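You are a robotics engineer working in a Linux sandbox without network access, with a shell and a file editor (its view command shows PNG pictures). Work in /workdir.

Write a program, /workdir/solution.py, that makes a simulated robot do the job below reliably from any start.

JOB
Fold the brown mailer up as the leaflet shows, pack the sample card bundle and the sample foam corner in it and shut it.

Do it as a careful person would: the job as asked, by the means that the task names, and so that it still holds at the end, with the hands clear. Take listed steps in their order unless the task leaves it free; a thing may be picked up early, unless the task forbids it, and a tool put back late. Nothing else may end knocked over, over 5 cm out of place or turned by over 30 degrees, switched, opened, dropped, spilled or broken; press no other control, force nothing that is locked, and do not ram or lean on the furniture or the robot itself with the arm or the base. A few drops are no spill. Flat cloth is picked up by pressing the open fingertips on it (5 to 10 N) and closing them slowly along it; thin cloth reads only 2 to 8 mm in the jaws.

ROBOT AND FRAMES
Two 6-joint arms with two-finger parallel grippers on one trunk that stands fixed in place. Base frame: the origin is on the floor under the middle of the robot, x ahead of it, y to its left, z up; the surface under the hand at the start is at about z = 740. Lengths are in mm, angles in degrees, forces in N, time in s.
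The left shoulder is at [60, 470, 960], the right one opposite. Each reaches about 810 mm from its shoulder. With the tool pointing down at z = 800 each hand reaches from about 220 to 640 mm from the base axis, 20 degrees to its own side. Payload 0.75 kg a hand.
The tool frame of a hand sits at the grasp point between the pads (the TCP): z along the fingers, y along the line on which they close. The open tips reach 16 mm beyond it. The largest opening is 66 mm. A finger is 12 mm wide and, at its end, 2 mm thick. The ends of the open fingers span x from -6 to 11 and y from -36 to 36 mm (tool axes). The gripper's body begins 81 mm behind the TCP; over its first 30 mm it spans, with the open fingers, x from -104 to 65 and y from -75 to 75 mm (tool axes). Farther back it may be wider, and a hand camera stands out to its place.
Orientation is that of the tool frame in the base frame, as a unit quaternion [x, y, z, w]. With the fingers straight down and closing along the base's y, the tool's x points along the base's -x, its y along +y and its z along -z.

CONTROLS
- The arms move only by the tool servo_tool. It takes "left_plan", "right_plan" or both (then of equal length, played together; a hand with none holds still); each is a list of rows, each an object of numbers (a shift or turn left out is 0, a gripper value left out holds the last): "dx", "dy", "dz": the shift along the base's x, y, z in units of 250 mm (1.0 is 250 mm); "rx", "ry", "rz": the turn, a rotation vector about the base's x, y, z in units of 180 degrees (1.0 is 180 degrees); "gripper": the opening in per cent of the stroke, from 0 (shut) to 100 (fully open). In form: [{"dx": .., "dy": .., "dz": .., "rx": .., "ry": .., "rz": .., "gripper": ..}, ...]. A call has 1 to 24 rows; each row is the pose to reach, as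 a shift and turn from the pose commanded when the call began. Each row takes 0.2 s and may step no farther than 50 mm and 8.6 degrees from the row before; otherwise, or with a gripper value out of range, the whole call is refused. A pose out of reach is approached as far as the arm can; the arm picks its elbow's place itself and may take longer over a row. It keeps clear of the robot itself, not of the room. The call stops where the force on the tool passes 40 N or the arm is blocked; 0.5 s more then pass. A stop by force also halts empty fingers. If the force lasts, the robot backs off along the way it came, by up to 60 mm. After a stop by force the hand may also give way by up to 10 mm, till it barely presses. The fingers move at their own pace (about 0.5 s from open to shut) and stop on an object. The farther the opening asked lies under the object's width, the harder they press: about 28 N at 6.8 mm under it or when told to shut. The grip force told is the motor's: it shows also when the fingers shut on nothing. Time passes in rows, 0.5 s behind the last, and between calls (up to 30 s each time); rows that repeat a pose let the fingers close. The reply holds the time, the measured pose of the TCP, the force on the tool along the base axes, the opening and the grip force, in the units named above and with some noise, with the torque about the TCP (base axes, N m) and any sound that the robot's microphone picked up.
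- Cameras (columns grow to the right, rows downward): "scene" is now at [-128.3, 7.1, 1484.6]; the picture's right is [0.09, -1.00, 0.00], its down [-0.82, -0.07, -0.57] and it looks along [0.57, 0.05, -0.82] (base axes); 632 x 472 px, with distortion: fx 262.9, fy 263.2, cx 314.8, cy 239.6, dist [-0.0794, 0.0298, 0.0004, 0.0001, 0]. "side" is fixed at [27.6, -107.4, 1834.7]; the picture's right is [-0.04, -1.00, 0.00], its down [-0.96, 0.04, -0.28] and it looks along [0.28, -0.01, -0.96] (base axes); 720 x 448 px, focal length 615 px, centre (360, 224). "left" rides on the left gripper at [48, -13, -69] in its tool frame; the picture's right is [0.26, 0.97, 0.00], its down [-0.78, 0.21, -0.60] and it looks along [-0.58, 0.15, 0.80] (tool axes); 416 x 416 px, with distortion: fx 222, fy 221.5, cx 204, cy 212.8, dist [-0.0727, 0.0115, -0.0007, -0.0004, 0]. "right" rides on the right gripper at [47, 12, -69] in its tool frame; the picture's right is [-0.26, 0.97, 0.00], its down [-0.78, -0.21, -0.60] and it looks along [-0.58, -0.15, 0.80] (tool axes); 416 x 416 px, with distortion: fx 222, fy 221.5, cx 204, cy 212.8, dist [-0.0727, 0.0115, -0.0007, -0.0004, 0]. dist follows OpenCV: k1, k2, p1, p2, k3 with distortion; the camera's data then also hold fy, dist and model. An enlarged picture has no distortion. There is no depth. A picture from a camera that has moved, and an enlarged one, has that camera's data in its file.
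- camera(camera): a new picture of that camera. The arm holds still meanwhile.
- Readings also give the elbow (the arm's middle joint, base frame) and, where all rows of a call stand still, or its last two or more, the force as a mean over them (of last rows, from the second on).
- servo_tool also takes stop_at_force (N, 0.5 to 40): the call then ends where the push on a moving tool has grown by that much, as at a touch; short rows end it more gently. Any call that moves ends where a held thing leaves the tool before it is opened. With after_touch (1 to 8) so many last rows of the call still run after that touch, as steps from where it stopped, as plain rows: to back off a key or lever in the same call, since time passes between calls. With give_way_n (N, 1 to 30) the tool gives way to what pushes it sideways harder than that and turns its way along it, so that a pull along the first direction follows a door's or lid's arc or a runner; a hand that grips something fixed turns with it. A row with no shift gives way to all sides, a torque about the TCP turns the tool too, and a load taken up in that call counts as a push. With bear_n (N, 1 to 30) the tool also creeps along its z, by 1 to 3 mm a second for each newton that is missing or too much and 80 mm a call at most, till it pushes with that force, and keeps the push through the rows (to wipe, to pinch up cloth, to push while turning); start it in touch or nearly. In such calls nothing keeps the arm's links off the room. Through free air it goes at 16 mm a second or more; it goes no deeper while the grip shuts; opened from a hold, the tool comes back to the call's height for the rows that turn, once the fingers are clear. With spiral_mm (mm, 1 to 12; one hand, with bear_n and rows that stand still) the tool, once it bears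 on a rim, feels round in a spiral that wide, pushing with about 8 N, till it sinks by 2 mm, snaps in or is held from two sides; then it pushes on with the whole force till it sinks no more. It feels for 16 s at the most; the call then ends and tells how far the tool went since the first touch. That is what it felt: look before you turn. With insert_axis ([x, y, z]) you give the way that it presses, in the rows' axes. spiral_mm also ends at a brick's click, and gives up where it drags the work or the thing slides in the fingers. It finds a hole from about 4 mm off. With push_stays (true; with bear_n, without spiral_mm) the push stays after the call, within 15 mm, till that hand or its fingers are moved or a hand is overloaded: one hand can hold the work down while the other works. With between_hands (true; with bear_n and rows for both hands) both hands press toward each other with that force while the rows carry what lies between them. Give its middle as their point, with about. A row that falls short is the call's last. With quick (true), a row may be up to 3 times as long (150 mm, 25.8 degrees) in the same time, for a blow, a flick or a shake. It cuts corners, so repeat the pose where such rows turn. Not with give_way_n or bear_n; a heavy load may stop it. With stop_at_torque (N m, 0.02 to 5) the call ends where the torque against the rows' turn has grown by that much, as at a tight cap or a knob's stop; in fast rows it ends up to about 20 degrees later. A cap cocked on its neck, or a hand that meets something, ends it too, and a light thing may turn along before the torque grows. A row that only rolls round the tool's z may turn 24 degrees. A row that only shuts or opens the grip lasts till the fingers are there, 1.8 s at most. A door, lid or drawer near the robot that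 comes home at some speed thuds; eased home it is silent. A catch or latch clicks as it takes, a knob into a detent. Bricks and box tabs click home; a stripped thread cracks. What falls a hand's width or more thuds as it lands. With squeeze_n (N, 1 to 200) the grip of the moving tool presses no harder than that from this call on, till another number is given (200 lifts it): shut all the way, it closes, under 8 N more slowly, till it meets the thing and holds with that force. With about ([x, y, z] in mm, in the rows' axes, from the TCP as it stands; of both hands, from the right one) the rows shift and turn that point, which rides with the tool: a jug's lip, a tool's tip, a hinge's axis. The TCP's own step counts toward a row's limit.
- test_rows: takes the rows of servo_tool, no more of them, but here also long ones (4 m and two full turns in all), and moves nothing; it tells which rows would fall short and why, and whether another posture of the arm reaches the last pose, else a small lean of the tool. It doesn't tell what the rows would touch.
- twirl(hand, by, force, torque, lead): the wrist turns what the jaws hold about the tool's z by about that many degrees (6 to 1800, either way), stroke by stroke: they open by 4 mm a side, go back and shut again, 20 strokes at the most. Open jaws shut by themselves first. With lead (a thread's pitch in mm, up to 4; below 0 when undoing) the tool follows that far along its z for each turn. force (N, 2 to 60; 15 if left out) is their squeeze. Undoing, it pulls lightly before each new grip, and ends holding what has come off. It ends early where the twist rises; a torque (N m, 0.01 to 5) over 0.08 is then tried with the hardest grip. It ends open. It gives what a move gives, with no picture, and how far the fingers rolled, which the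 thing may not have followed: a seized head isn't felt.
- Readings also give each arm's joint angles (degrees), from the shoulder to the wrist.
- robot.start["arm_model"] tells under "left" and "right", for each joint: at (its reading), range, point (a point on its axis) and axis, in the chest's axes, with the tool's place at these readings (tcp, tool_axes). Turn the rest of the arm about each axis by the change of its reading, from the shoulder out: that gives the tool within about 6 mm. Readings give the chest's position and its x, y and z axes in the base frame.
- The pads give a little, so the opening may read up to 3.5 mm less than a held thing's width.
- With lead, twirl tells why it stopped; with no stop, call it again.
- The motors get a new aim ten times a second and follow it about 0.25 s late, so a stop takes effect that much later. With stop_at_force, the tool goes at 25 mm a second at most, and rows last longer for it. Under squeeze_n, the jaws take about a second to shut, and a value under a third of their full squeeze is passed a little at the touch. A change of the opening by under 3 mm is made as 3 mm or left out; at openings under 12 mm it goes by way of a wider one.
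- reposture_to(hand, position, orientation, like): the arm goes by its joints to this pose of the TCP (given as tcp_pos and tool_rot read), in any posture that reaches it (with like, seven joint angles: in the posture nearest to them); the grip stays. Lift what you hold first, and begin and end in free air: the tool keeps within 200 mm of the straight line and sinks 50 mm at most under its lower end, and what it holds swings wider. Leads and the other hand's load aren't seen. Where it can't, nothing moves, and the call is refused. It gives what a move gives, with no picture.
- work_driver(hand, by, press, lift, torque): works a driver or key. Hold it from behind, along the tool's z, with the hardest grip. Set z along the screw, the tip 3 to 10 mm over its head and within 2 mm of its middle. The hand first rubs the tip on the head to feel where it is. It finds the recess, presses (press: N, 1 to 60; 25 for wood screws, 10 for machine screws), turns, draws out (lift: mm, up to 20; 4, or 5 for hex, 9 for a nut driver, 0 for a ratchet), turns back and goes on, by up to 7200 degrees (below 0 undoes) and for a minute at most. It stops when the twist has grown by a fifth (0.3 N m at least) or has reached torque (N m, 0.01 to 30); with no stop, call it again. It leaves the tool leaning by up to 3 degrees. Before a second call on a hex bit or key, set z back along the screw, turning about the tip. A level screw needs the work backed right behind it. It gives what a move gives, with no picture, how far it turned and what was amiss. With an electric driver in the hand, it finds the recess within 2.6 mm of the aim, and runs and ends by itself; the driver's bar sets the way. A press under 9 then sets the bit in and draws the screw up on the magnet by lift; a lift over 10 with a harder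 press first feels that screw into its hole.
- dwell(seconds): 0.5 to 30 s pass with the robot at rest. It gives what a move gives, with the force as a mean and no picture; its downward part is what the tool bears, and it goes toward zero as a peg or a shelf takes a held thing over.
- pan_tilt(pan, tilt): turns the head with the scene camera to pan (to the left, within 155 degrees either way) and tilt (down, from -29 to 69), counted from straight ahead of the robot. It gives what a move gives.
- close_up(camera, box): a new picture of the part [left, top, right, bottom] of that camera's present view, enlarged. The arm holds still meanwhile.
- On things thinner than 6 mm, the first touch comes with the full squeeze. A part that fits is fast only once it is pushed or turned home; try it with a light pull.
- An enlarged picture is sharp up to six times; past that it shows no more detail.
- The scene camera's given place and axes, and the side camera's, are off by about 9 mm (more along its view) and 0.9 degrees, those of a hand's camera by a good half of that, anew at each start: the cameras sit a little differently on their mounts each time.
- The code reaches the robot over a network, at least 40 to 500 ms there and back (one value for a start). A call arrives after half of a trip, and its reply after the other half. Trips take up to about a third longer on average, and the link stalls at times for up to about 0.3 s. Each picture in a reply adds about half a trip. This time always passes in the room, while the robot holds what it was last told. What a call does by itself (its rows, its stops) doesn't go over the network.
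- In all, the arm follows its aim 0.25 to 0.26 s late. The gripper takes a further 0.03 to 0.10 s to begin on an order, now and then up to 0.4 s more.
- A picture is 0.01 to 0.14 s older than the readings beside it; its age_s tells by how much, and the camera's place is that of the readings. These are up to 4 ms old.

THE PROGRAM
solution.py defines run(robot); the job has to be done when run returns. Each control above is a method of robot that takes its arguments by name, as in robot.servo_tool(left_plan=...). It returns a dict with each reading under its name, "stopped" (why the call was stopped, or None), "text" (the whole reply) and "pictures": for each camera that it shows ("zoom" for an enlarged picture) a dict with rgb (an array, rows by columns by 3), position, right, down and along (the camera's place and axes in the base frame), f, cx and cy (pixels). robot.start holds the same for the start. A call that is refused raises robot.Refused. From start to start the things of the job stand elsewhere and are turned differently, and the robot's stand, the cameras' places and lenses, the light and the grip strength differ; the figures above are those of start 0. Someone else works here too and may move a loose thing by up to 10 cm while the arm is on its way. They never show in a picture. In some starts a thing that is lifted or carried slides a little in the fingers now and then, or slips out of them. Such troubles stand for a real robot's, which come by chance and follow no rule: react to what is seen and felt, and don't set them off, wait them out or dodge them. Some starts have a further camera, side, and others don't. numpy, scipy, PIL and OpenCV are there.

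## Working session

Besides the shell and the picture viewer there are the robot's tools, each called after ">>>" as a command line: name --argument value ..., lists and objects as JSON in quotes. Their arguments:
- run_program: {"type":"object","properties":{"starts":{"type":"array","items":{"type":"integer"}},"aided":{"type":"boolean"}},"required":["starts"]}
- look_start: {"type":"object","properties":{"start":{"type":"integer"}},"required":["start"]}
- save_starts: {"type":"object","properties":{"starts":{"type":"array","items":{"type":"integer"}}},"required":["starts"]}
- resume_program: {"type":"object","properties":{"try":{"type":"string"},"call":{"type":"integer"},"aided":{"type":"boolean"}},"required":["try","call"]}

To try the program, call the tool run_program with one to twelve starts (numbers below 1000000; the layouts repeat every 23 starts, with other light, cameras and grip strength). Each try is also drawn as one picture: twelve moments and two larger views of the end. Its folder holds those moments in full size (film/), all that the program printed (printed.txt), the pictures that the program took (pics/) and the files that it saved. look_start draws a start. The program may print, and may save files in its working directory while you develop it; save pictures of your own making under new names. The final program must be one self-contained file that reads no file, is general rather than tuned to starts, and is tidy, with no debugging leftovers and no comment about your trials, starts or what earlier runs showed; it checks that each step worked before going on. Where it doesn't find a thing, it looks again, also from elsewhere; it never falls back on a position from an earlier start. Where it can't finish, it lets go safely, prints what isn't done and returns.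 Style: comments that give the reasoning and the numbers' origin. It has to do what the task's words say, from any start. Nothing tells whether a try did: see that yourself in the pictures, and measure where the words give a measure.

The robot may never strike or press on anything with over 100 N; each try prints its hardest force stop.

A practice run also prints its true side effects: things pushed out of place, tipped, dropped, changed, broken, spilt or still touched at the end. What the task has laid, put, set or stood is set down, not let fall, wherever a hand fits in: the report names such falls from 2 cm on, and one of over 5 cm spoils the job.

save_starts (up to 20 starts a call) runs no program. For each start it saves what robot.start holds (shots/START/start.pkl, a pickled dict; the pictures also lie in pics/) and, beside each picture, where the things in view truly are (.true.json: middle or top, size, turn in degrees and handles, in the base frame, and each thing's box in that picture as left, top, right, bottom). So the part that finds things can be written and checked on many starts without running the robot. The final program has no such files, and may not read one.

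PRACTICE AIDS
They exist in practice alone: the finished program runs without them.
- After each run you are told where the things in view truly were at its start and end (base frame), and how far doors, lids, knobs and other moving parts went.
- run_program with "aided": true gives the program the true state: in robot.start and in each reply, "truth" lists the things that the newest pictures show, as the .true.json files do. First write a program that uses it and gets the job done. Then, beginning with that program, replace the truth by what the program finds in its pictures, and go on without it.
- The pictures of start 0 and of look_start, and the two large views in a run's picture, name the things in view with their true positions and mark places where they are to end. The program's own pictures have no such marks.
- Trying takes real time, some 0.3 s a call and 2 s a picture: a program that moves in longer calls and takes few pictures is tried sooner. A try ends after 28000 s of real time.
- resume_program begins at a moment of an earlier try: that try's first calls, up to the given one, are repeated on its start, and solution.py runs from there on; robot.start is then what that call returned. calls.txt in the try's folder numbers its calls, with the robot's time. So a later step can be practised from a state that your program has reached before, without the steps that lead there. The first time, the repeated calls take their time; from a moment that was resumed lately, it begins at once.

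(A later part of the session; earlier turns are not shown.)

```bash
cd /workdir; cat src/d_arm.py src/a_geom.py
```

```text
# ---------------------------------------------------------------- the arms
JOINTS = [0, 1, 3, 4, 5, 6]          # the third of the seven readings is a fixed joint
OPEN = 66.0                          # the largest opening
TIP = np.array([2.5, 0.0, 16.0])     # middle between the finger ends, in the tool frame
# The soft joints as measured on this kind of arm: degrees of give for each N m, and the usual size of three causes of
# lag with how much they vary: a constant, a sag for each N m of gravity, and friction. The lag is refined on the way.
GIVE = np.radians([0.75, 0.26, 0.27, 0.7, 0.55, 0.7])
USUAL_LAG = np.radians([[0, 0, 0.25], [0.35, 0.09, 0.6], [0, 0.19, 0.55], [0, 0.4, 0.23], [0, 0.3, 0.25], [0, 0, 0.38]])
LAG_SPREAD = np.radians([0.3, 0.05, 0.12])
LAG_NOISE = np.radians(0.25)


class Way:
    """A pose of the TCP to pass through, the opening (None keeps it) and the force to exert there."""

    def __init__(self, p, R, opening=None, push=(0, 0, 0)):
        self.p, self.R, self.opening, self.push = np.asarray(p, float), R, opening, np.asarray(push, float)


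class Arm:
    """One arm's kinematics, the errors of its readings, and how its soft joints lag behind their command."""

    def __init__(self, hand, start):
        model, chest = start['arm_model'][hand], np.array(start['chest position']) - TABLE
        self.hand = hand
        self.rest = np.radians(np.array(model['at'])[JOINTS])
        self.limits = np.radians(np.array(model['range'])[JOINTS])
        self.points = np.array(model['point'])[JOINTS] + chest
        self.axes = np.array([unit(a) for a in np.array(model['axis'])[JOINTS]])
        self.tcp = np.array(model['tcp']) + chest
        self.tool = Rotation.from_matrix(np.array(model['tool_axes']).T).as_matrix()
        self.errors = np.zeros(18)       # joint zeros; shift and turn of the arm's foot; the same of its camera
        self.mount = None                # the camera in the tool frame, once it is calibrated
        self.lag_terms, self.lag_doubt = USUAL_LAG.copy(), np.array([np.diag(LAG_SPREAD ** 2)] * 6)
        self.read(start)
        self.wanted, self.command = self.q, self.q
        self.heading = np.zeros(6)       # the sense in which each joint last moved, from -1 to 1
        self.synced = False              # whether the command is known absolutely, not just from a reading
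        self.opening, self.push = OPEN, np.zeros(3)
        self.trim = np.zeros(3)          # a local correction of the aim
        self.trail = []                  # the commands and openings since the hand was last in free air

    def read(self, reply):
        self.q = np.radians(np.array(reply[self.hand + '_joint angles'])[JOINTS])
        self.force = np.array(reply[self.hand + '_force'])
        self.width = reply[self.hand + '_gripper_width']

    def chain(self, q):
        """TCP, tool axes, joint places and joint axes as the robot itself reckons them."""
        R, t, points, axes = np.eye(3), np.zeros(3), [], []
        for point, axis, angle in zip(self.points, self.axes, q - self.rest):
            points.append(R @ point + t)
            axes.append(R @ axis)
            Q = spin(axis * angle)
            R, t = R @ Q, t + R @ (point - Q @ point)
        return R @ self.tcp + t, R @ self.tool, np.array(points), np.array(axes)

    def pose(self, q=None, errors=None):
        """The true TCP and tool axes at these joint readings."""
        errors = self.errors if errors is None else errors
        p, R = self.chain((self.q if q is None else q) + errors[:6])[:2]
        Q = spin(errors[9:12])
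        return self.points[1] + errors[6:9] + Q @ (p - self.points[1]), Q @ R

    def solve(self, p, R, q, limited=True):
        """Joint readings near q for a true pose, by damped least squares, or None where it is out of reach."""
        for _ in range(40):
            p1, R1 = self.pose(q)
            miss = np.r_[p - p1, 200 * turn_between(R1, R)]      # 200 mm: from the wrist to the TCP
            if np.abs(miss).max() < 0.05:
                return q if not limited or ((q > self.limits[:, 0]) & (q < self.limits[:, 1])).all() else None
            tcp, _, points, axes = self.chain(q + self.errors[:6])
            J = np.r_[np.cross(axes, tcp - points).T, 200 * axes.T]
            step = np.linalg.solve(J.T @ J + 4 * np.eye(6), J.T @ miss)
            q = q + step * min(1, 0.4 / np.abs(step).max())
        return None

    def posture(self, p, R, bend=1):
        """The posture for a pose: elbow up, and the wrist bent downward (1) or upward (-1)."""
        away = p - self.points[0]
        waist = np.arctan2(away[1], away[0]) * np.sign(self.axes[0, 2])
        q = self.solve(p, R, np.r_[waist, np.radians([10, 100, 0, 70, 0])], limited=False)
        if q is None:
            return None
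        if wrap(q[4], 2 * np.pi) * bend < 0:
            q = q * [1, 1, 1, 1, -1, 1] + [0, 0, 0, np.pi, 0, np.pi]
        return self.solve(p, R, wrap(q, 2 * np.pi))

    def load(self, q):
        """Gravity's torque on the joints, from rough link masses (kg); only its change with posture matters."""
        p, R, points, axes = self.chain(q)
        masses = ((0.8, 1, 0.3 * points[1] + 0.7 * points[2]), (0.55, 2, 0.4 * points[2] + 0.6 * points[3]),
                  (0.4, 3, 0.4 * points[3] + 0.6 * points[4]), (0.85, 5, p - 110 * R[:, 2]))
        torque = np.zeros(6)
        for mass, last, centre in masses:
            torque[:last + 1] += mass * (axes * np.cross(centre - points, [0, 0, -0.00981])).sum(1)[:last + 1]
        return torque

    def lag_causes(self, q, heading):
        """What the lag terms multiply; the shoulder's friction grows with its load."""
        load = self.load(q)
        return np.c_[np.ones(6), load, -heading * np.array([1, 0.08 + 0.142 * abs(load[1]), 1, 1, 1, 1])]

    def lag(self, q, heading):
        """Reading minus command in free air, for joints that last moved in the given senses."""
        return (self.lag_terms * self.lag_causes(q, heading)).sum(1)

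    def learn(self, joints):
        """Refines the lag terms of these joints with the lag now read (a Kalman update)."""
        causes = self.lag_causes(self.q, self.heading)
        surprise = self.q - self.command - self.lag(self.q, self.heading)
        for k in np.flatnonzero(joints):
            gain = self.lag_doubt[k] @ causes[k] / (causes[k] @ self.lag_doubt[k] @ causes[k] + LAG_NOISE ** 2)
            self.lag_terms[k] += gain * np.clip(surprise[k], -3 * LAG_NOISE, 3 * LAG_NOISE)
            self.lag_doubt[k] -= np.outer(gain, causes[k] @ self.lag_doubt[k])

    def lead(self, q, push):
        """How far the joints must be commanded beyond q for the fingertips to exert a force."""
        p, R, points, axes = self.chain(q)
        return GIVE * (np.cross(axes, p + R @ TIP - points) @ push) / 1000

    def push_lost(self):
        """The robot may end a hard push without a word: the hand is still in its place but reads next to no force."""
        hard, slack = np.linalg.norm(self.push) > 18, self.force @ -self.push < 0.3 * self.push @ self.push
        return hard and slack and np.linalg.norm(self.pose()[0] - self.pose(self.wanted)[0]) < 12


def between(pose0, pose1, step, turn, least=1):
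    """Evenly spaced poses after pose0 up to pose1, at most step mm and turn degrees apart."""
    (p0, R0), (p1, R1) = pose0, pose1
    v = turn_between(R0, R1)
    n = int(max(1, least, np.ceil(np.linalg.norm(p1 - p0) / step), np.ceil(np.degrees(np.linalg.norm(v)) / turn)))
    return [(p0 + (p1 - p0) * i / n, spin(v * i / n) @ R0) for i in range(1, n + 1)]


class Arms:
    """Moves both arms along true poses; each joint is commanded ahead by its sag and friction."""

    def __init__(self, robot):
        self.robot = robot
        self.arm = {hand: Arm(hand, robot.start) for hand in HANDS}
        self.clicks = 0                  # how many have been heard
        self.stopped = ''                # why the last move ended early
        self.patience = np.inf           # how many more stops the present step may meet
        self.order = list(HANDS)         # the hand that moved last comes first

    def take(self, reply):
        """Takes in the readings of a reply."""
        self.clicks += str(reply.get('heard', '')).count('click')
        for arm in self.arm.values():
            arm.read(reply)
        return reply

    def reposture(self, hand, p, R, bend=1):
        """Goes to a pose by the robot's own joint move; after this the command is known in absolute terms."""
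        arm = self.arm[hand]
        q = arm.posture(p, R, bend)
        if q is None:
            raise Blocked(f'the {hand} arm does not reach {np.round(p + TABLE)}')
        command = q - arm.lag(q, 0)
        p, R = arm.chain(command)[:2]
        try:
            self.take(self.robot.reposture_to(hand=hand, position=(p + TABLE).tolist(),
                                              orientation=Rotation.from_matrix(R).as_quat().tolist(),
                                              like=np.insert(np.degrees(command), 2, 0).tolist()))
        except self.robot.Refused as reason:
            raise Blocked(f'the {hand} arm finds no way to {np.round(p + TABLE)}') from reason
        arm.command, arm.wanted, arm.synced = command, q, True
        arm.push, arm.trim, arm.trail = np.zeros(3), np.zeros(3), []

    def rows(self, commands):
        """Rows for the first commands, as many as one call takes, and how many commands are done after each.

        A call has up to 24 rows of at most 50 mm and 8.6 degrees, in units of 250 mm and half a turn.
        """
        plans, done = {hand: [] for hand in commands}, []
        begin = last = {hand: self.arm[hand].chain(self.arm[hand].command)[:2] for hand in commands}
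        for i in range(max(map(len, commands.values()))):
            now = {hand: path[min(i, len(path) - 1)] for hand, path in commands.items()}
            poses = {hand: self.arm[hand].chain(q)[:2] for hand, (q, _) in now.items()}
            steps = {hand: between(last[hand], poses[hand], 49, 8.5) for hand in commands}
            count = max(map(len, steps.values()))
            if len(done) + count > 24:
                break
            for hand, (p0, R0) in begin.items():
                for p, R in steps[hand] + steps[hand][-1:] * (count - len(steps[hand])):
                    values = np.r_[(p - p0) / 250, turn_between(R0, R) / np.pi]
                    plans[hand].append(dict(zip(('dx', 'dy', 'dz', 'rx', 'ry', 'rz'), values.tolist())))
                    if now[hand][1] is not None:
                        plans[hand][-1]['gripper'] = float(100 * now[hand][1] / OPEN)
            done += [i] * (count - 1) + [i + 1]
            last = poses
        return {hand + '_plan': plan for hand, plan in plans.items()}, done

    def reset(self, moving):
        """An overload resets the commands of both arms; returns what makes a still hand take up its push again."""
        still = {hand: [(arm.command, None)] * 2 for hand, arm in self.arm.items() if hand not in moving}
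        for arm in self.arm.values():
            arm.command, arm.synced = arm.q - arm.lag(arm.q, 0), False
        return still

    def play(self, commands, carrying=False, **options):
        """Sends lists of (joint command, opening); returns False if the robot was stopped on the way."""
        moving = list(commands)
        if any(arm.push_lost() for arm in self.arm.values()):
            self.say('PUSH LOST')
            commands = commands | self.reset(moving)
        while True:
            plans, done = self.rows(commands)
            reply = self.take(self.robot.servo_tool(**plans, **options))
            stopped, short = reply['stopped'], re.search(r'(left|right) hand out of reach.*', reply['text'])
            row = re.search(r'row (\d+)', stopped or (short[0] if short else ''))
            count = max(1, done[min(int(row[1]), len(done)) - 1] if row else done[-1])
            for hand, path in commands.items():
                arm = self.arm[hand]
                for command, opening in path[:count]:
                    arm.command, arm.opening = command, arm.opening if opening is None else opening
                    arm.trail.append((arm.command, arm.opening))
            if short and not stopped:
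                # The robot ends a call at a row that it cannot reach, and its command is then a little off ours.
                self.say('SHORT', short[0][50:])
                for hand in moving:
                    arm = self.arm[hand]
                    arm.wanted, arm.synced = arm.q, arm.synced and hand != short[1]
                self.stopped = short[0]
                return False
            if not stopped and count >= max(map(len, commands.values())):
                return True
            commands = {hand: path[count:] or path[-1:] for hand, path in commands.items()}
            if not stopped:
                continue
            still = self.reset(moving)
            commands |= still
            # A panel that slides along the fingers is also reported as a lost load; that is no reason to stop.
            if carrying or 'left the tool' not in stopped:
                for hand in moving:
                    self.arm[hand].wanted, self.arm[hand].push = self.arm[hand].q, np.zeros(3)
                if still:
                    self.play(still)
                self.stopped = stopped
                return False

    def move(self, ways, step=40, turn=7, free=True, steady=False, **options):
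        """Moves hands through lists of Ways, in rows of step mm and turn degrees; False if it was stopped.

        free says that nothing is touched, and steady that the arm is to stand still while the fingers move.
        """
        commands, ends = {}, {}
        for hand, way in ways.items():
            arm, commands[hand] = self.arm[hand], []
            q, heading, push, travel = arm.wanted, arm.heading, arm.push, np.zeros(6)
            last, goal = arm.pose(q), q + arm.lead(q, push)
            for point in way:
                p, next_push = point.p + arm.trim, point.push
                # A push grows by 4 N a row at most, so that the lagging arm lands softly.
                poses = between(last, (p, point.R), step, turn, np.ceil(np.abs(next_push - push).max() / 4))
                for pose, force in zip(poses, np.linspace(push, next_push, len(poses) + 1)[1:]):
                    q = arm.solve(*pose, q)
                    if q is None:
                        raise Blocked(f'the {hand} arm does not reach {np.round(pose[0] + TABLE)}')
                    change = q + arm.lead(q, force) - goal
                    goal = goal + change
                    # The lead against friction changes sides gradually, so that a joint at rest is not shaken.
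                    heading = heading if steady else np.clip(heading + change / np.radians(0.08), -1, 1)
                    travel = np.where(travel * change >= 0, travel, 0) + change
                    commands[hand].append((goal - arm.lag(q, heading), point.opening))
                last, push = (p, point.R), next_push
            ends[hand] = q, heading, push, travel
        self.order.sort(key=lambda hand: hand not in ways)
        if not self.play(commands, **options):
            self.patience -= 1
            if self.patience < 0:
                raise Blocked(f'the {self.order[0]} hand is blocked')
            return False
        for hand, (q, heading, push, travel) in ends.items():
            arm = self.arm[hand]
            arm.wanted, arm.heading, arm.push = q, heading, push
            if free and arm.synced and not push.any():
                # Only a joint that has run clear of its sticking range tells anything about its lag.
                arm.learn(np.abs(travel) > np.radians(0.7))
        return True

    def retreat(self):
        """Takes the hands back into free air the way they came, first the one that moved last.

        Jaws that have been open do not shut again on the way, or they might carry the mailer off.
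        """
        for hand in self.order:
            arm = self.arm[hand]
            if len(arm.trail) > 1:
                places = np.array([arm.pose(q + arm.lag(q, 0))[0] for q, _ in arm.trail])
                here = np.linalg.norm(places - arm.pose()[0], axis=1).argmin()
                commands, openings = zip(*arm.trail[here::-1])
                openings = np.maximum(openings, np.minimum(np.maximum.accumulate(openings), 20))
                self.play({hand: list(zip(commands, openings))}, squeeze_n=200)
                arm.wanted, arm.push, arm.trail = arm.q, np.zeros(3), []
"""Folds the flat mailer into a box, packs the card bundle and the foam corner, and shuts the lid.

The order is the leaflet's: back and front wall, the four ears, each side wall rolled over its ears until its tabs
click into their slots, then the contents, the lid's wings and flap, and the lid. One hand pins the mailer while the
other folds.

The arms are soft and their readings are off by more than the board is thick, so the flat blank first serves as a gauge
for calibrating arms and cameras. From then on a model of the mailer (its place and the angle of each crease) is fitted
to a picture after every step, and a step is repeated until the picture shows it done.

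The numbers: sizes are those of the blank, of the two things and of the gripper. A fingertip's way follows the arc of
the panel that it moves, in the mailer's own frame. A crease in this board springs back to about 0.6 of the angle it was
bent to, less 8 degrees, so each is bent that much further than it has to stay. Lengths are in mm, angles in degrees
and forces in N unless said otherwise.
"""
import contextlib
import functools
import itertools
import re

import cv2
import numpy as np
from scipy.optimize import least_squares
from scipy.spatial.transform import Rotation

HANDS = ('left', 'right')
SIDE = {'left': -1, 'right': 1}      # sign of the mailer's X on that hand's side
OTHER = {'left': 'right', 'right': 'left'}
# All work is done in the base frame lowered onto the table top; the calibration finds that top's exact height.
TABLE = np.array([0.0, 0.0, 740.0])
UP = np.array([0.0, 0.0, 1.0])


class Failed(Exception):
    """A step could not be done; the text says which."""


class Moved(Failed):
    """The mailer is not where the hands went for it."""


class Blocked(Failed):
    """A hand keeps running into something, or cannot reach its place."""


def unit(v):
    v = np.asarray(v, float)
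    return v / np.linalg.norm(v)


def spin(vector):
    """Rotation matrix of a rotation vector in radians."""
    return cv2.Rodrigues(np.asarray(vector, float))[0]


def rot(axis, degrees):
    return spin(unit(axis) * np.radians(degrees))


def turn_between(R0, R1):
    """The rotation vector, in radians, that takes one orientation to another."""
    return Rotation.from_matrix(R1 @ R0.T).as_rotvec()


def yawed(degrees):
    return rot(UP, degrees)


def aim(fingers, camera):
    """Tool orientation with the fingers along one direction and the camera side (+x) toward another."""
    z = unit(fingers)
    y = unit(np.cross(z, camera))
    return np.c_[np.cross(y, z), y, z]


def wrap(angle, period=360):
    return (angle + period / 2) % period - period / 2
```

```bash
cd /workdir; cat src/e_find.py src/f_cell.py
```

```text
# ---------------------------------------------------------------- finding things
TABLE_TINT = -0.082                  # how brown the table top is in white light
DECK_X, DECK_Z = 185, 93             # front edge and top of the robot's own deck
THICK = 17.0                         # height of both things to be packed
BLUE, CARD, WHITE = (85, 110, 140), (170, 135, 90), (215, 215, 210)


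def table_map(view, image, xs, ys, height=0.0):
    """An image of the view laid out on a level plane: rows follow xs, columns follow ys."""
    grid = np.stack([*np.meshgrid(xs, ys, indexing='ij'), np.full((len(xs), len(ys)), height)], -1)
    pixels = view.project(grid)
    return sample(image, pixels) * (view.inside(pixels) if image.ndim == 2 else view.inside(pixels)[..., None])


def white_balance(view):
    """Gains for red, green and blue that take out a camera's colour cast, judged by the blue table top."""
    tint = np.percentile(table_map(view, view.brown, np.arange(250, 550, 5), np.arange(-350, 350, 5)), 25)
    change = (TABLE_TINT - tint) / 0.57              # red and blue make up 0.57 of brown's denominator
    return 1 + change, 1, 1 - change


def search_mailer(view, guess, turns, reach):
    """Coarse place of the mailer: its silhouette is slid and turned over a map of brown (+1) and not brown (-1)."""
    cell, half = 4.0, 100
    count = int(reach / cell) + half
    xs, ys = (middle + cell * np.arange(-count, count + 1) for middle in (guess.x, guess.y))
    evidence = table_map(view, view.evidence(), xs, ys)
    evidence[xs < DECK_X + 30] = 0                   # the deck hides the near part
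    best, rim = (-np.inf, None), np.ones((9, 9), np.uint8)
    for turn in turns:
        shape = np.zeros((2 * half + 1, 2 * half + 1), np.uint8)
        for outline in Mailer(guess.x, guess.y, guess.yaw + turn, guess.folds).outlines():
            rays = outline - view.position
            corners = (view.position - rays * view.position[2] / rays[:, 2:])[:, :2] - [guess.x, guess.y]
            cv2.fillPoly(shape, [np.round(corners[:, ::-1] / cell + half).astype(np.int32)], 1)
        # A rim of the opposite sign keeps the shape from settling inside something larger, such as the door.
        weights = 2.0 * shape - cv2.dilate(shape, rim)
        if guess.boxed:                              # neither the contents nor the lid count
            toward_lid = cell * np.tensordot(yawed(guess.yaw + turn)[:2, 1], np.indices(shape.shape) - half, 1)
            weights = (weights - cv2.erode(shape, rim)) * (toward_lid < 60)
            weights /= np.abs(weights).sum()
        scores = cv2.matchTemplate(evidence, weights.astype(np.float32), cv2.TM_CCORR)
        _, score, _, (column, row) = cv2.minMaxLoc(scores)
        if score > best[0]:
            best = (score, Mailer(xs[row + half], ys[column + half], wrap(guess.yaw + turn), guess.folds))
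    return best[1]


def fit_mailer(view, guess, folds=None, slack=10.0):
    """Fits the place (off by about slack mm) and the creases in folds (name: expected error) to a view."""
    folds = folds or {}

    def changed(x):
        return Mailer(guess.x + x[0], guess.y + x[1], guess.yaw + x[2],
                      guess.folds | {name: guess.folds[name] + d for name, d in zip(folds, x[3:])})

    reaches = [max(4, round(slack * view.scale(guess) * k)) for k in (2, 2, 1.2, 0.7)] + [4, 4]
    return changed(fit_outline(lambda x: (view, changed(x)), [slack, slack, slack / 3, *folds.values()], reaches)[0])


def fit_scene_camera(view, blank):
    """The shift and turn of the scene camera, whose mount is off by about 9 mm and a degree, that fit the blank."""
    return fit_outline(lambda x: (view.moved(x), blank), [12] * 3 + [0.02] * 3, (30, 30, 20, 12, 8, 5, 4))


def fit_lid(views, box):
    """The folds of the lid and of what hangs on it whose silhouettes agree best with some views: coarse, then fine."""
    maps = [view.evidence() / view.scale(box) ** 2 for view in views]

    def merit(mailer):
        """In mm^2; where the pictures cannot tell, 2 mm^2 for each degree keep a fold as expected."""
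        agreed = sum(float((view.covered(mailer.outlines()) * evidence).sum()) for view, evidence in zip(views, maps))
        return agreed - 2 * sum(abs(mailer.folds[name] - box.folds[name]) for name in carried('lid')[1:])

    best = box
    for lids, flaps in ((range(-12, 91, 6), range(0, 106, 15)), (range(-4, 5, 2), range(-10, 11, 5))):
        lid, flap = (0, 0) if best is box else (best.folds['lid'], best.folds['flap'])
        best = max((best.but({'lid': min(lid + a, 91), 'flap': flap + b}) for a in lids for b in flaps), key=merit)
        for wing in ('left wing', 'right wing'):
            best = max((best.but({wing: angle}) for angle in (box.folds[wing], *range(-20, 71, 10))), key=merit)
    return best


def hull_of(mask, least):
    """Convex outline, as rows and columns, of those patches of a map that have at least so many cells."""
    patches = cv2.findContours(cv2.morphologyEx(mask.astype(np.uint8), cv2.MORPH_OPEN, np.ones((3, 3), np.uint8)),
                               cv2.RETR_EXTERNAL, cv2.CHAIN_APPROX_SIMPLE)[0]
    patches = [patch for patch in patches if cv2.contourArea(patch) > least]
    return cv2.convexHull(np.vstack(patches))[:, 0, ::-1].copy() if patches else np.zeros((1, 2), np.int32)


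def depth_in(outline, points):
    """How far each point lies inside a polygon (below zero: outside)."""
    outline, points = np.asarray(outline, np.float32), np.atleast_2d(points)[:, :2]
    return np.array([cv2.pointPolygonTest(outline, (float(x), float(y)), True) for x, y in points])


# The gripper's rail, its two cameras, the wrist and the roots of the fingers, each as the least and the greatest
# corner of a box in the tool frame.
HAND_BOXES = np.array([[(-25, -77, -110), (25, 77, -81)], [(30, -30, -105), (68, 30, -62)],
                       [(-104, -23, -150), (-25, 23, -95)], [(-30, -30, -220), (30, 30, -110)],
                       [(-18, -20, -81), (23, 20, -30)]], float)
HAND_CORNERS = np.array([corner for box in HAND_BOXES for corner in itertools.product(*box.T)])


def off_hand(way, points):
    """Least distance of some points from the body of a hand."""
    local = ((points - way.p) @ way.R)[:, None]
    return np.linalg.norm(np.maximum(HAND_BOXES[:, 0] - local, local - HAND_BOXES[:, 1]).clip(0), axis=2).min()


class Room:
    """The table top and the leaflet that stands on it, as outlines from above."""

    def __init__(self, view, blank):
        cell, origin = 5.0, np.array([180.0, -800.0])
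        xs, ys = origin[0] + cell * np.arange(160), origin[1] + cell * np.arange(320)
        brown, robot = table_map(view, view.brown, xs, ys), table_map(view, view.robot, xs, ys)
        blue = brown < 0.55 * TABLE_TINT
        table = cv2.boxPoints(cv2.minAreaRect(hull_of(blue, 400)))
        bare = cv2.fillConvexPoly(np.zeros(blue.shape, np.uint8), np.int32(table[:, ::-1]), 1)
        for outline in blank.outlines():
            corners = (outline[:, :2] - origin) / cell
            cv2.fillPoly(bare, [np.int32(corners[:, ::-1].round())], 0)
        # The leaflet is what covers the table without being blue or brown and is larger than the foam corner.
        white = (cv2.erode(bare, np.ones((9, 9))) > 0) & (np.abs(brown - 0.035) < 0.06) & (robot < 0.5)
        self.table, self.leaflet = origin + cell * table, origin + cell * hull_of(white & (xs > 250)[:, None], 250)

    def off_leaflet(self, points):
        """Distance of points from the leaflet, which leans back by a fifth of its height."""
        points = np.atleast_2d(points)
        away = points[:, :2] / np.linalg.norm(points[:, :2], axis=1, keepdims=True)
        return -depth_in(self.leaflet, points[:, :2] - 0.2 * points[:, 2:] * away).max()

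    def clearance(self, way):
        """How far a hand stays from the leaflet and from the robot's deck."""
        corners = way.p + HAND_CORNERS @ way.R.T
        return min(self.off_leaflet(corners), (corners[:, ::2] - [DECK_X, DECK_Z]).max(1).min())

    def misfit(self, view, mailer):
        """The area in cm^2, within 45 mm of the mailer's silhouette, where picture and model clearly disagree."""
        scale, shape = view.scale(mailer), view.covered(mailer.outlines())
        table, leaflet = (view.covered([outline @ np.eye(2, 3)]) for outline in (self.table, self.leaflet))
        outside, inside = (cv2.distanceTransform(mask, cv2.DIST_L2, 3) / scale for mask in (1 - shape, shape))
        extra = (outside > 5) & (outside < 45) & (table > leaflet) & (view.brown > 0.09)
        missing = (inside > 5) & (view.brown < 0.5 * TABLE_TINT)
        return ((extra | missing) & (view.robot < 0.1)).sum() / (10 * scale) ** 2


def block(x0, x1, y0, y1):
    return np.array([(x0, y0), (x1, y0), (x1, y1), (x0, y1)], float)


# Each thing from above, as coloured blocks: brown cards with two white bands, and a white L.
LOOKS = {'card bundle': [(block(-25, 25, -45, 45), (160, 110, 55)), (block(-26.5, 26.5, 12.3, 30.5), WHITE),
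                         (block(-26.5, 26.5, -18.2, 0), WHITE)],
         'foam corner': [(block(-35, 35, -35, -11), WHITE), (block(-35, -11, -35, 35), WHITE)]}


class Thing:
    """One of the things to be packed, where it lies, and how well the picture matched it (1 at best)."""

    def __init__(self, name, x, y, yaw, match=1.0):
        self.name, self.middle, self.yaw, self.match = name, np.array([x, y, 0.0]), yaw, match

    def world(self, point):
        return np.asarray(point, float) @ yawed(self.yaw).T + self.middle

    def corners(self):
        flat = np.vstack([corners for corners, _ in LOOKS[self.name]])
        return self.world(np.c_[flat, np.zeros(len(flat))])


def hues(rgb):
    """How brown a picture is, with just a little of how bright: this hardly changes in the hand's own shadow."""
    bright = rgb.sum(2) + 60
    return np.dstack([(rgb[..., 0] - rgb[..., 2]) / bright, 0.07 * np.log(bright)])


def match_thing(view, name, near, reach, cell, yaws, top=THICK, ground=BLUE, looks=np.asarray):
    """Slides and turns a drawing of the thing over a map of the plane of its top face, and compares their looks."""
    half = int(62 / cell)                            # the bundle's half diagonal and a rim of 10 mm
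    counts = [int(r / cell) + half for r in reach]
    xs, ys = (middle + cell * np.arange(-count, count + 1) for middle, count in zip(near, counts))
    scale = view.data['f'] / np.linalg.norm(view.position - [*near[:2], top])
    image = table_map(view, cv2.GaussianBlur(view.rgb, (0, 0), max(0.3, 0.4 * cell * scale)), xs, ys, top)
    seen = table_map(view, 1 - view.robot, xs, ys, top) > 0.5
    best = Thing(name, *near[:2], 0, 0.0)
    if seen.mean() < 0.2:
        return best
    image = looks(np.where(seen[..., None], image, np.median(image[seen], 0)))
    foot = (view.position - near)[:2] * THICK / (view.position[2] - top + THICK)     # where its darker sides show
    for yaw in yaws:
        drawing = np.full((2 * half + 1, 2 * half + 1, 3), ground, np.uint8)
        for shade, shifts in ((0.55, (0, foot)), (1, (0,))):
            for corners, colour in LOOKS[name]:
                points = np.vstack([corners @ yawed(yaw)[:2, :2].T + shift for shift in shifts]) / cell + half
                hull = cv2.convexHull(np.round(16 * points[:, ::-1]).astype(np.int32))
                cv2.fillConvexPoly(drawing, hull, [shade * c for c in colour], cv2.LINE_AA, 4)
        drawing = looks(cv2.GaussianBlur(drawing.astype(np.float32), (0, 0), 0.8))
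        scores = cv2.matchTemplate(image, drawing, cv2.TM_CCOEFF_NORMED)
        _, score, _, (column, row) = cv2.minMaxLoc(np.nan_to_num(scores))
        if score > best.match:
            best = Thing(name, xs[row + half], ys[column + half], yaw, score)
    return best


def find_thing(view, name, near, reach, **options):
    """The best match within reach (along x and y) of a point: to 3 mm and 8 degrees, then to 1 mm and 1.5 degrees."""
    thing = match_thing(view, name, near, reach, 3, range(0, 360, 8), **options)
    return match_thing(view, name, thing.middle, (9, 9), 1, thing.yaw + np.arange(-9, 9.1, 1.5), **options)


def finger_corner(side, width):
    """The corner of a finger end that stands out farthest in the hand's picture, in the tool frame."""
    return np.array([6.5, side * (width / 2 + 0.9), 17.3])


def find_finger_corner(view, guess, side):
    """The outermost point of the black finger near the expected pixel, to a quarter of a pixel."""
    (x, y), half = np.round(guess).astype(int), 36
    patch = cv2.resize(view.bright[y - half:y + half, x - half:x + half], None, fx=4, fy=4)
    dark = (patch < 0.45 * np.percentile(patch, [5, 75]).sum()).astype(np.uint8)
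    count, labels, stats, _ = cv2.connectedComponentsWithStats(dark)
    if count < 2:
        return guess
    rows, columns = np.nonzero(labels == 1 + stats[1:, cv2.CC_STAT_AREA].argmax())
    i = (-rows - side * 0.5 * columns).argmax()
    return (np.array([columns[i], rows[i]]) + 0.5) / 4 - 0.5 + [x - half, y - half]
# ---------------------------------------------------------------- the work cell
DOWN = aim([0, 0, -1], [-1, 0, 0])
# Before its own shoulder an arm is out of the scene camera's view of the mailer.
REST = {'left': np.array([300.0, 400, 210]), 'right': np.array([300.0, -400, 210])}
# Hand poses for calibrating: lean of the fingers forward and inward, turn about the vertical, distance of the camera.
# They move every joint widely; none leans straight away from the shoulder, where the wrist would be singular.
SURVEY = ((0.0, 0.0, -20, 290), (0.5, -0.2, -50, 230), (0.3, -0.3, -100, 250), (0.0, 0.0, -90, 210),
          (-0.25, 0.3, -70, 280), (-0.3, 0.6, 10, 270), (-0.4, 0.6, 60, 230), (0.1, 0.2, 100, 260),
          (0.0, 0.2, 40, 220), (0.2, 0.1, -10, 240))


class Cell(Arms):
    """The arms together with the cameras and what is known of the mailer and the room."""

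    def __init__(self, robot):
        super().__init__(robot)
        self.overview = View(robot.start['pictures']['scene'])
        self.scene_error, self.gains = np.zeros(6), (1, 1, 1)
        self.mailer = self.room = None

    def picture(self, camera, gains=(1, 1, 1)):
        return View(self.robot.camera(camera=camera)['pictures'][camera], gains)

    def scene(self):
        return self.picture('scene', self.gains).moved(self.scene_error)

    def hand_view(self, hand):
        """A picture of a hand's camera, with the camera where the calibration puts it."""
        (p, R), mount = self.arm[hand].pose(), self.arm[hand].mount
        return self.picture(hand).at(p + R @ mount.position, R @ mount.axes)

    def close_up(self, points):
        """An enlarged scene picture that holds the given points; it is sharp up to six times."""
        pixels = self.overview.moved(self.scene_error).project(points)
        size = self.overview.size
        half = np.minimum(size / 2, size * max(((np.ptp(pixels, axis=0) / 2 + 8) / size).max(), 1 / 12))
        middle = np.clip((pixels.min(0) + pixels.max(0)) / 2, half, size - half)
        reply = self.robot.close_up(camera='scene', box=[int(v) for v in (*(middle - half), *(middle + half))])
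        return View(reply['pictures']['zoom'], self.gains).moved(self.scene_error)

    def find_blank(self):
        """Searches the table before the robot for the flat blank; returns it and its picture if its outline fits."""
        guess = search_mailer(self.scene(), Mailer(350, 0, 0), range(0, 360, 4), 260)
        view = self.close_up(np.vstack(guess.outlines()))
        blank = fit_mailer(view, guess)
        _, _, count, share = fit_scene_camera(view, blank)
        return (blank, view) if count > 120 and share > 0.6 else (None, None)

    @staticmethod
    def survey_poses(hand, blank):
        """Hand poses from which the hand's camera looks at the blank."""
        s = -SIDE[hand]
        place, along = np.array([48, -13 * s, -69]), unit([-0.58, 0.15 * s, 0.8])     # the camera in the tool frame
        for forward, inward, yaw, distance in SURVEY:
            R = aim([forward, -s * inward, -1], yawed(s * yaw) @ [-1, 0, 0])
            p = [min(blank.x + 40, 390), blank.y + s * 50, 0] - R @ (place + distance * along)
            # Stay above the deck's edge, short of the leaflet and within easy reach.
            yield np.array([np.clip(p[0], 250, 370), s * np.clip(s * p[1], -20, 400), max(p[2], 115)]), R

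    def survey(self, hand, blank):
        """Pictures of the blank from many postures; each gives the true pose of the camera relative to the blank.

        Returns these fixes, the camera's given pose in the tool frame, the pixels of the finger ends and their opening.
        """
        arm, fixes, corners, mount = self.arm[hand], [], [], None
        for p, R in self.survey_poses(hand, blank):
            if arm.solve(p, R, arm.wanted) is None:
                continue
            self.move({hand: [Way(p, R, OPEN)]}, step=48, turn=8)
            view = self.picture(hand)
            p, R = arm.pose()
            mount = view.at((view.position - p) @ R, R.T @ view.axes)
            corners.append([find_finger_corner(view, mount.project(finger_corner(side, arm.width)), side)
                            for side in (-1, 1)])
            x, information, count, share = fit_outline(lambda x: (view.moved(x), blank), [20] * 3 + [0.06] * 3,
                                                       (35, 35, 30, 20, 12, 8, 5, 4))
            if count > 60 and share > 0.6:
                # Play in the joints adds about 0.5 mm and 0.1 degrees to the fit's own uncertainty.
                doubt = np.linalg.inv(information) + np.diag([0.5] * 3 + [0.002] * 3) ** 2
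                fixes.append((arm.q, view.moved(x), np.linalg.cholesky(np.linalg.inv(doubt)).T))
        self.move({hand: [Way(REST[hand], DOWN, OPEN)]}, step=48, turn=8)
        return fixes, mount, np.median(corners, 0), arm.width

    def calibrate(self):
        """Finds the errors of both arms and of the scene camera, with the flat blank as the gauge.

        False if the blank is not seen well enough, or if it was moved meanwhile.
        """
        blank, view = self.find_blank()
        if blank is None:
            return False
        surveys = {hand: self.survey(hand, blank) for hand in HANDS}
        again = self.find_blank()[0]
        if again is None or not again.near(blank, 2, 1) or min(len(fixes) for fixes, *_ in surveys.values()) < 5:
            return False
        # How large the unknowns may be, the readings being off by some mm and 2 to 6 degrees: for each arm its joint
        # zeros, its foot and its camera's mount; then the blank's place, the table's height and the blank's turn.
        sizes = np.r_[np.radians([1] * 3 + [2.5] * 3), [4] * 3, np.radians([0.3] * 3), [4] * 3, np.radians([0.35] * 3)]
        sizes = np.r_[sizes, sizes, 20, 20, 10, 0.03]

        def misses(x):
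            out, pivot, Q = [x / sizes], blank.world([0, 0, 0]), spin([0, 0, x[39]])
            for hand, errors in zip(HANDS, (x[:18], x[18:36])):
                fixes, mount, corners, width = surveys[hand]
                mount = mount.moved(errors[12:])
                # The finger ends, seen to 0.8 pixels, tie the camera to the tool.
                out.append((mount.project([finger_corner(side, width) for side in (-1, 1)]) - corners).ravel() / 0.8)
                for q, seen, weight in fixes:
                    p, R = self.arm[hand].pose(q, errors)
                    shift = p + R @ mount.position - (pivot + x[36:39] + Q @ (seen.position - pivot))
                    out.append(weight @ np.r_[shift, turn_between(Q @ seen.axes, R @ mount.axes)])
            return np.concatenate(out)

        x = least_squares(misses, np.zeros(40), x_scale=sizes, loss='soft_l1', f_scale=2).x
        for hand, errors in zip(HANDS, (x[:18], x[18:36])):
            errors[8] -= x[38]                       # from here on the table top is at z = 0
            self.arm[hand].errors, self.arm[hand].mount = errors, surveys[hand][1].moved(errors[12:])
        self.mailer = Mailer(blank.x + x[36], blank.y + x[37], blank.yaw + np.degrees(x[39]))
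        self.scene_error = fit_scene_camera(view, self.mailer)[0]
        return True

    def prepare(self):
        """Finds the blank and calibrates on it; where that fails it looks again, then with the head turned."""
        for hand in HANDS:
            self.reposture(hand, REST[hand], DOWN)
        pan, tilt = self.robot.start['head pan, tilt']
        for turn in (0, 0, 12, -12):
            if turn:
                self.robot.pan_tilt(pan=pan + turn, tilt=tilt)
            self.overview = self.picture('scene')
            self.gains = white_balance(self.overview)
            if self.calibrate():
                self.room = Room(self.scene(), self.mailer)
                return
        raise Failed('the flat mailer was not found')

    def look(self, expected=None, measure=()):
        """Finds the mailer again, its creases being about as expected, measures those named and returns the view."""
        guess, before = self.mailer.but(expected), self.mailer.folds
        for _ in range(3):
            margin = guess.world([[-130, -100, 0], [130, -100, 0]])
            view = self.close_up(np.vstack(self.mailer.outlines() + guess.outlines() + [margin]))
            found = search_mailer(view, guess, range(-44, 45, 4), 130)
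            if found.near(guess, 20, 10):
                break
            # It has been moved, perhaps partly out of the close-up.
            guess = self.mailer = search_mailer(self.scene(), guess, range(-60, 61, 4), 170)
        tensor = contrast(view, view.scale(found))
        # Off the table the lid's creases give under its weight, so they are fitted along with the place.
        loose = {name: 5 for name in ('back', 'lid', 'flap') if guess.folds['back'] > 5}
        mailer = fit_mailer(view, found, loose, 6)
        for name in measure:
            # What hangs on the panel is either as expected or, if the step failed, as it was.
            bases, unchanged = [mailer], mailer.but({other: before[other] for other in carried(name)})
            if any(unchanged.folds[other] != mailer.folds[other] for other in carried(name)[1:]):
                bases.append(unchanged)
            angles = range(-50 if 'ear' in name else -4, 131, 4)      # only an ear can hang outward
            mailer = max((base.but({name: float(angle)}) for base in bases for angle in angles),
                         key=lambda m: edge_support(view, tensor, m, name))
        self.mailer = fit_mailer(view, mailer, loose | dict.fromkeys(measure, 3), 4)
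        return view

    def look_among(self, outcomes, measure):
        """Tries each outcome that a step may have had, keeps the one that fits the pictures best and returns it."""
        before, results = self.mailer, []
        for expected in outcomes:
            self.mailer = before
            view = self.look(expected, measure)
            results.append((self.room.misfit(view, self.mailer), self.mailer, expected))
        self.say('misfits', *[result[0] for result in results])
        _, self.mailer, expected = min(results, key=lambda result: result[0])
        return expected
```

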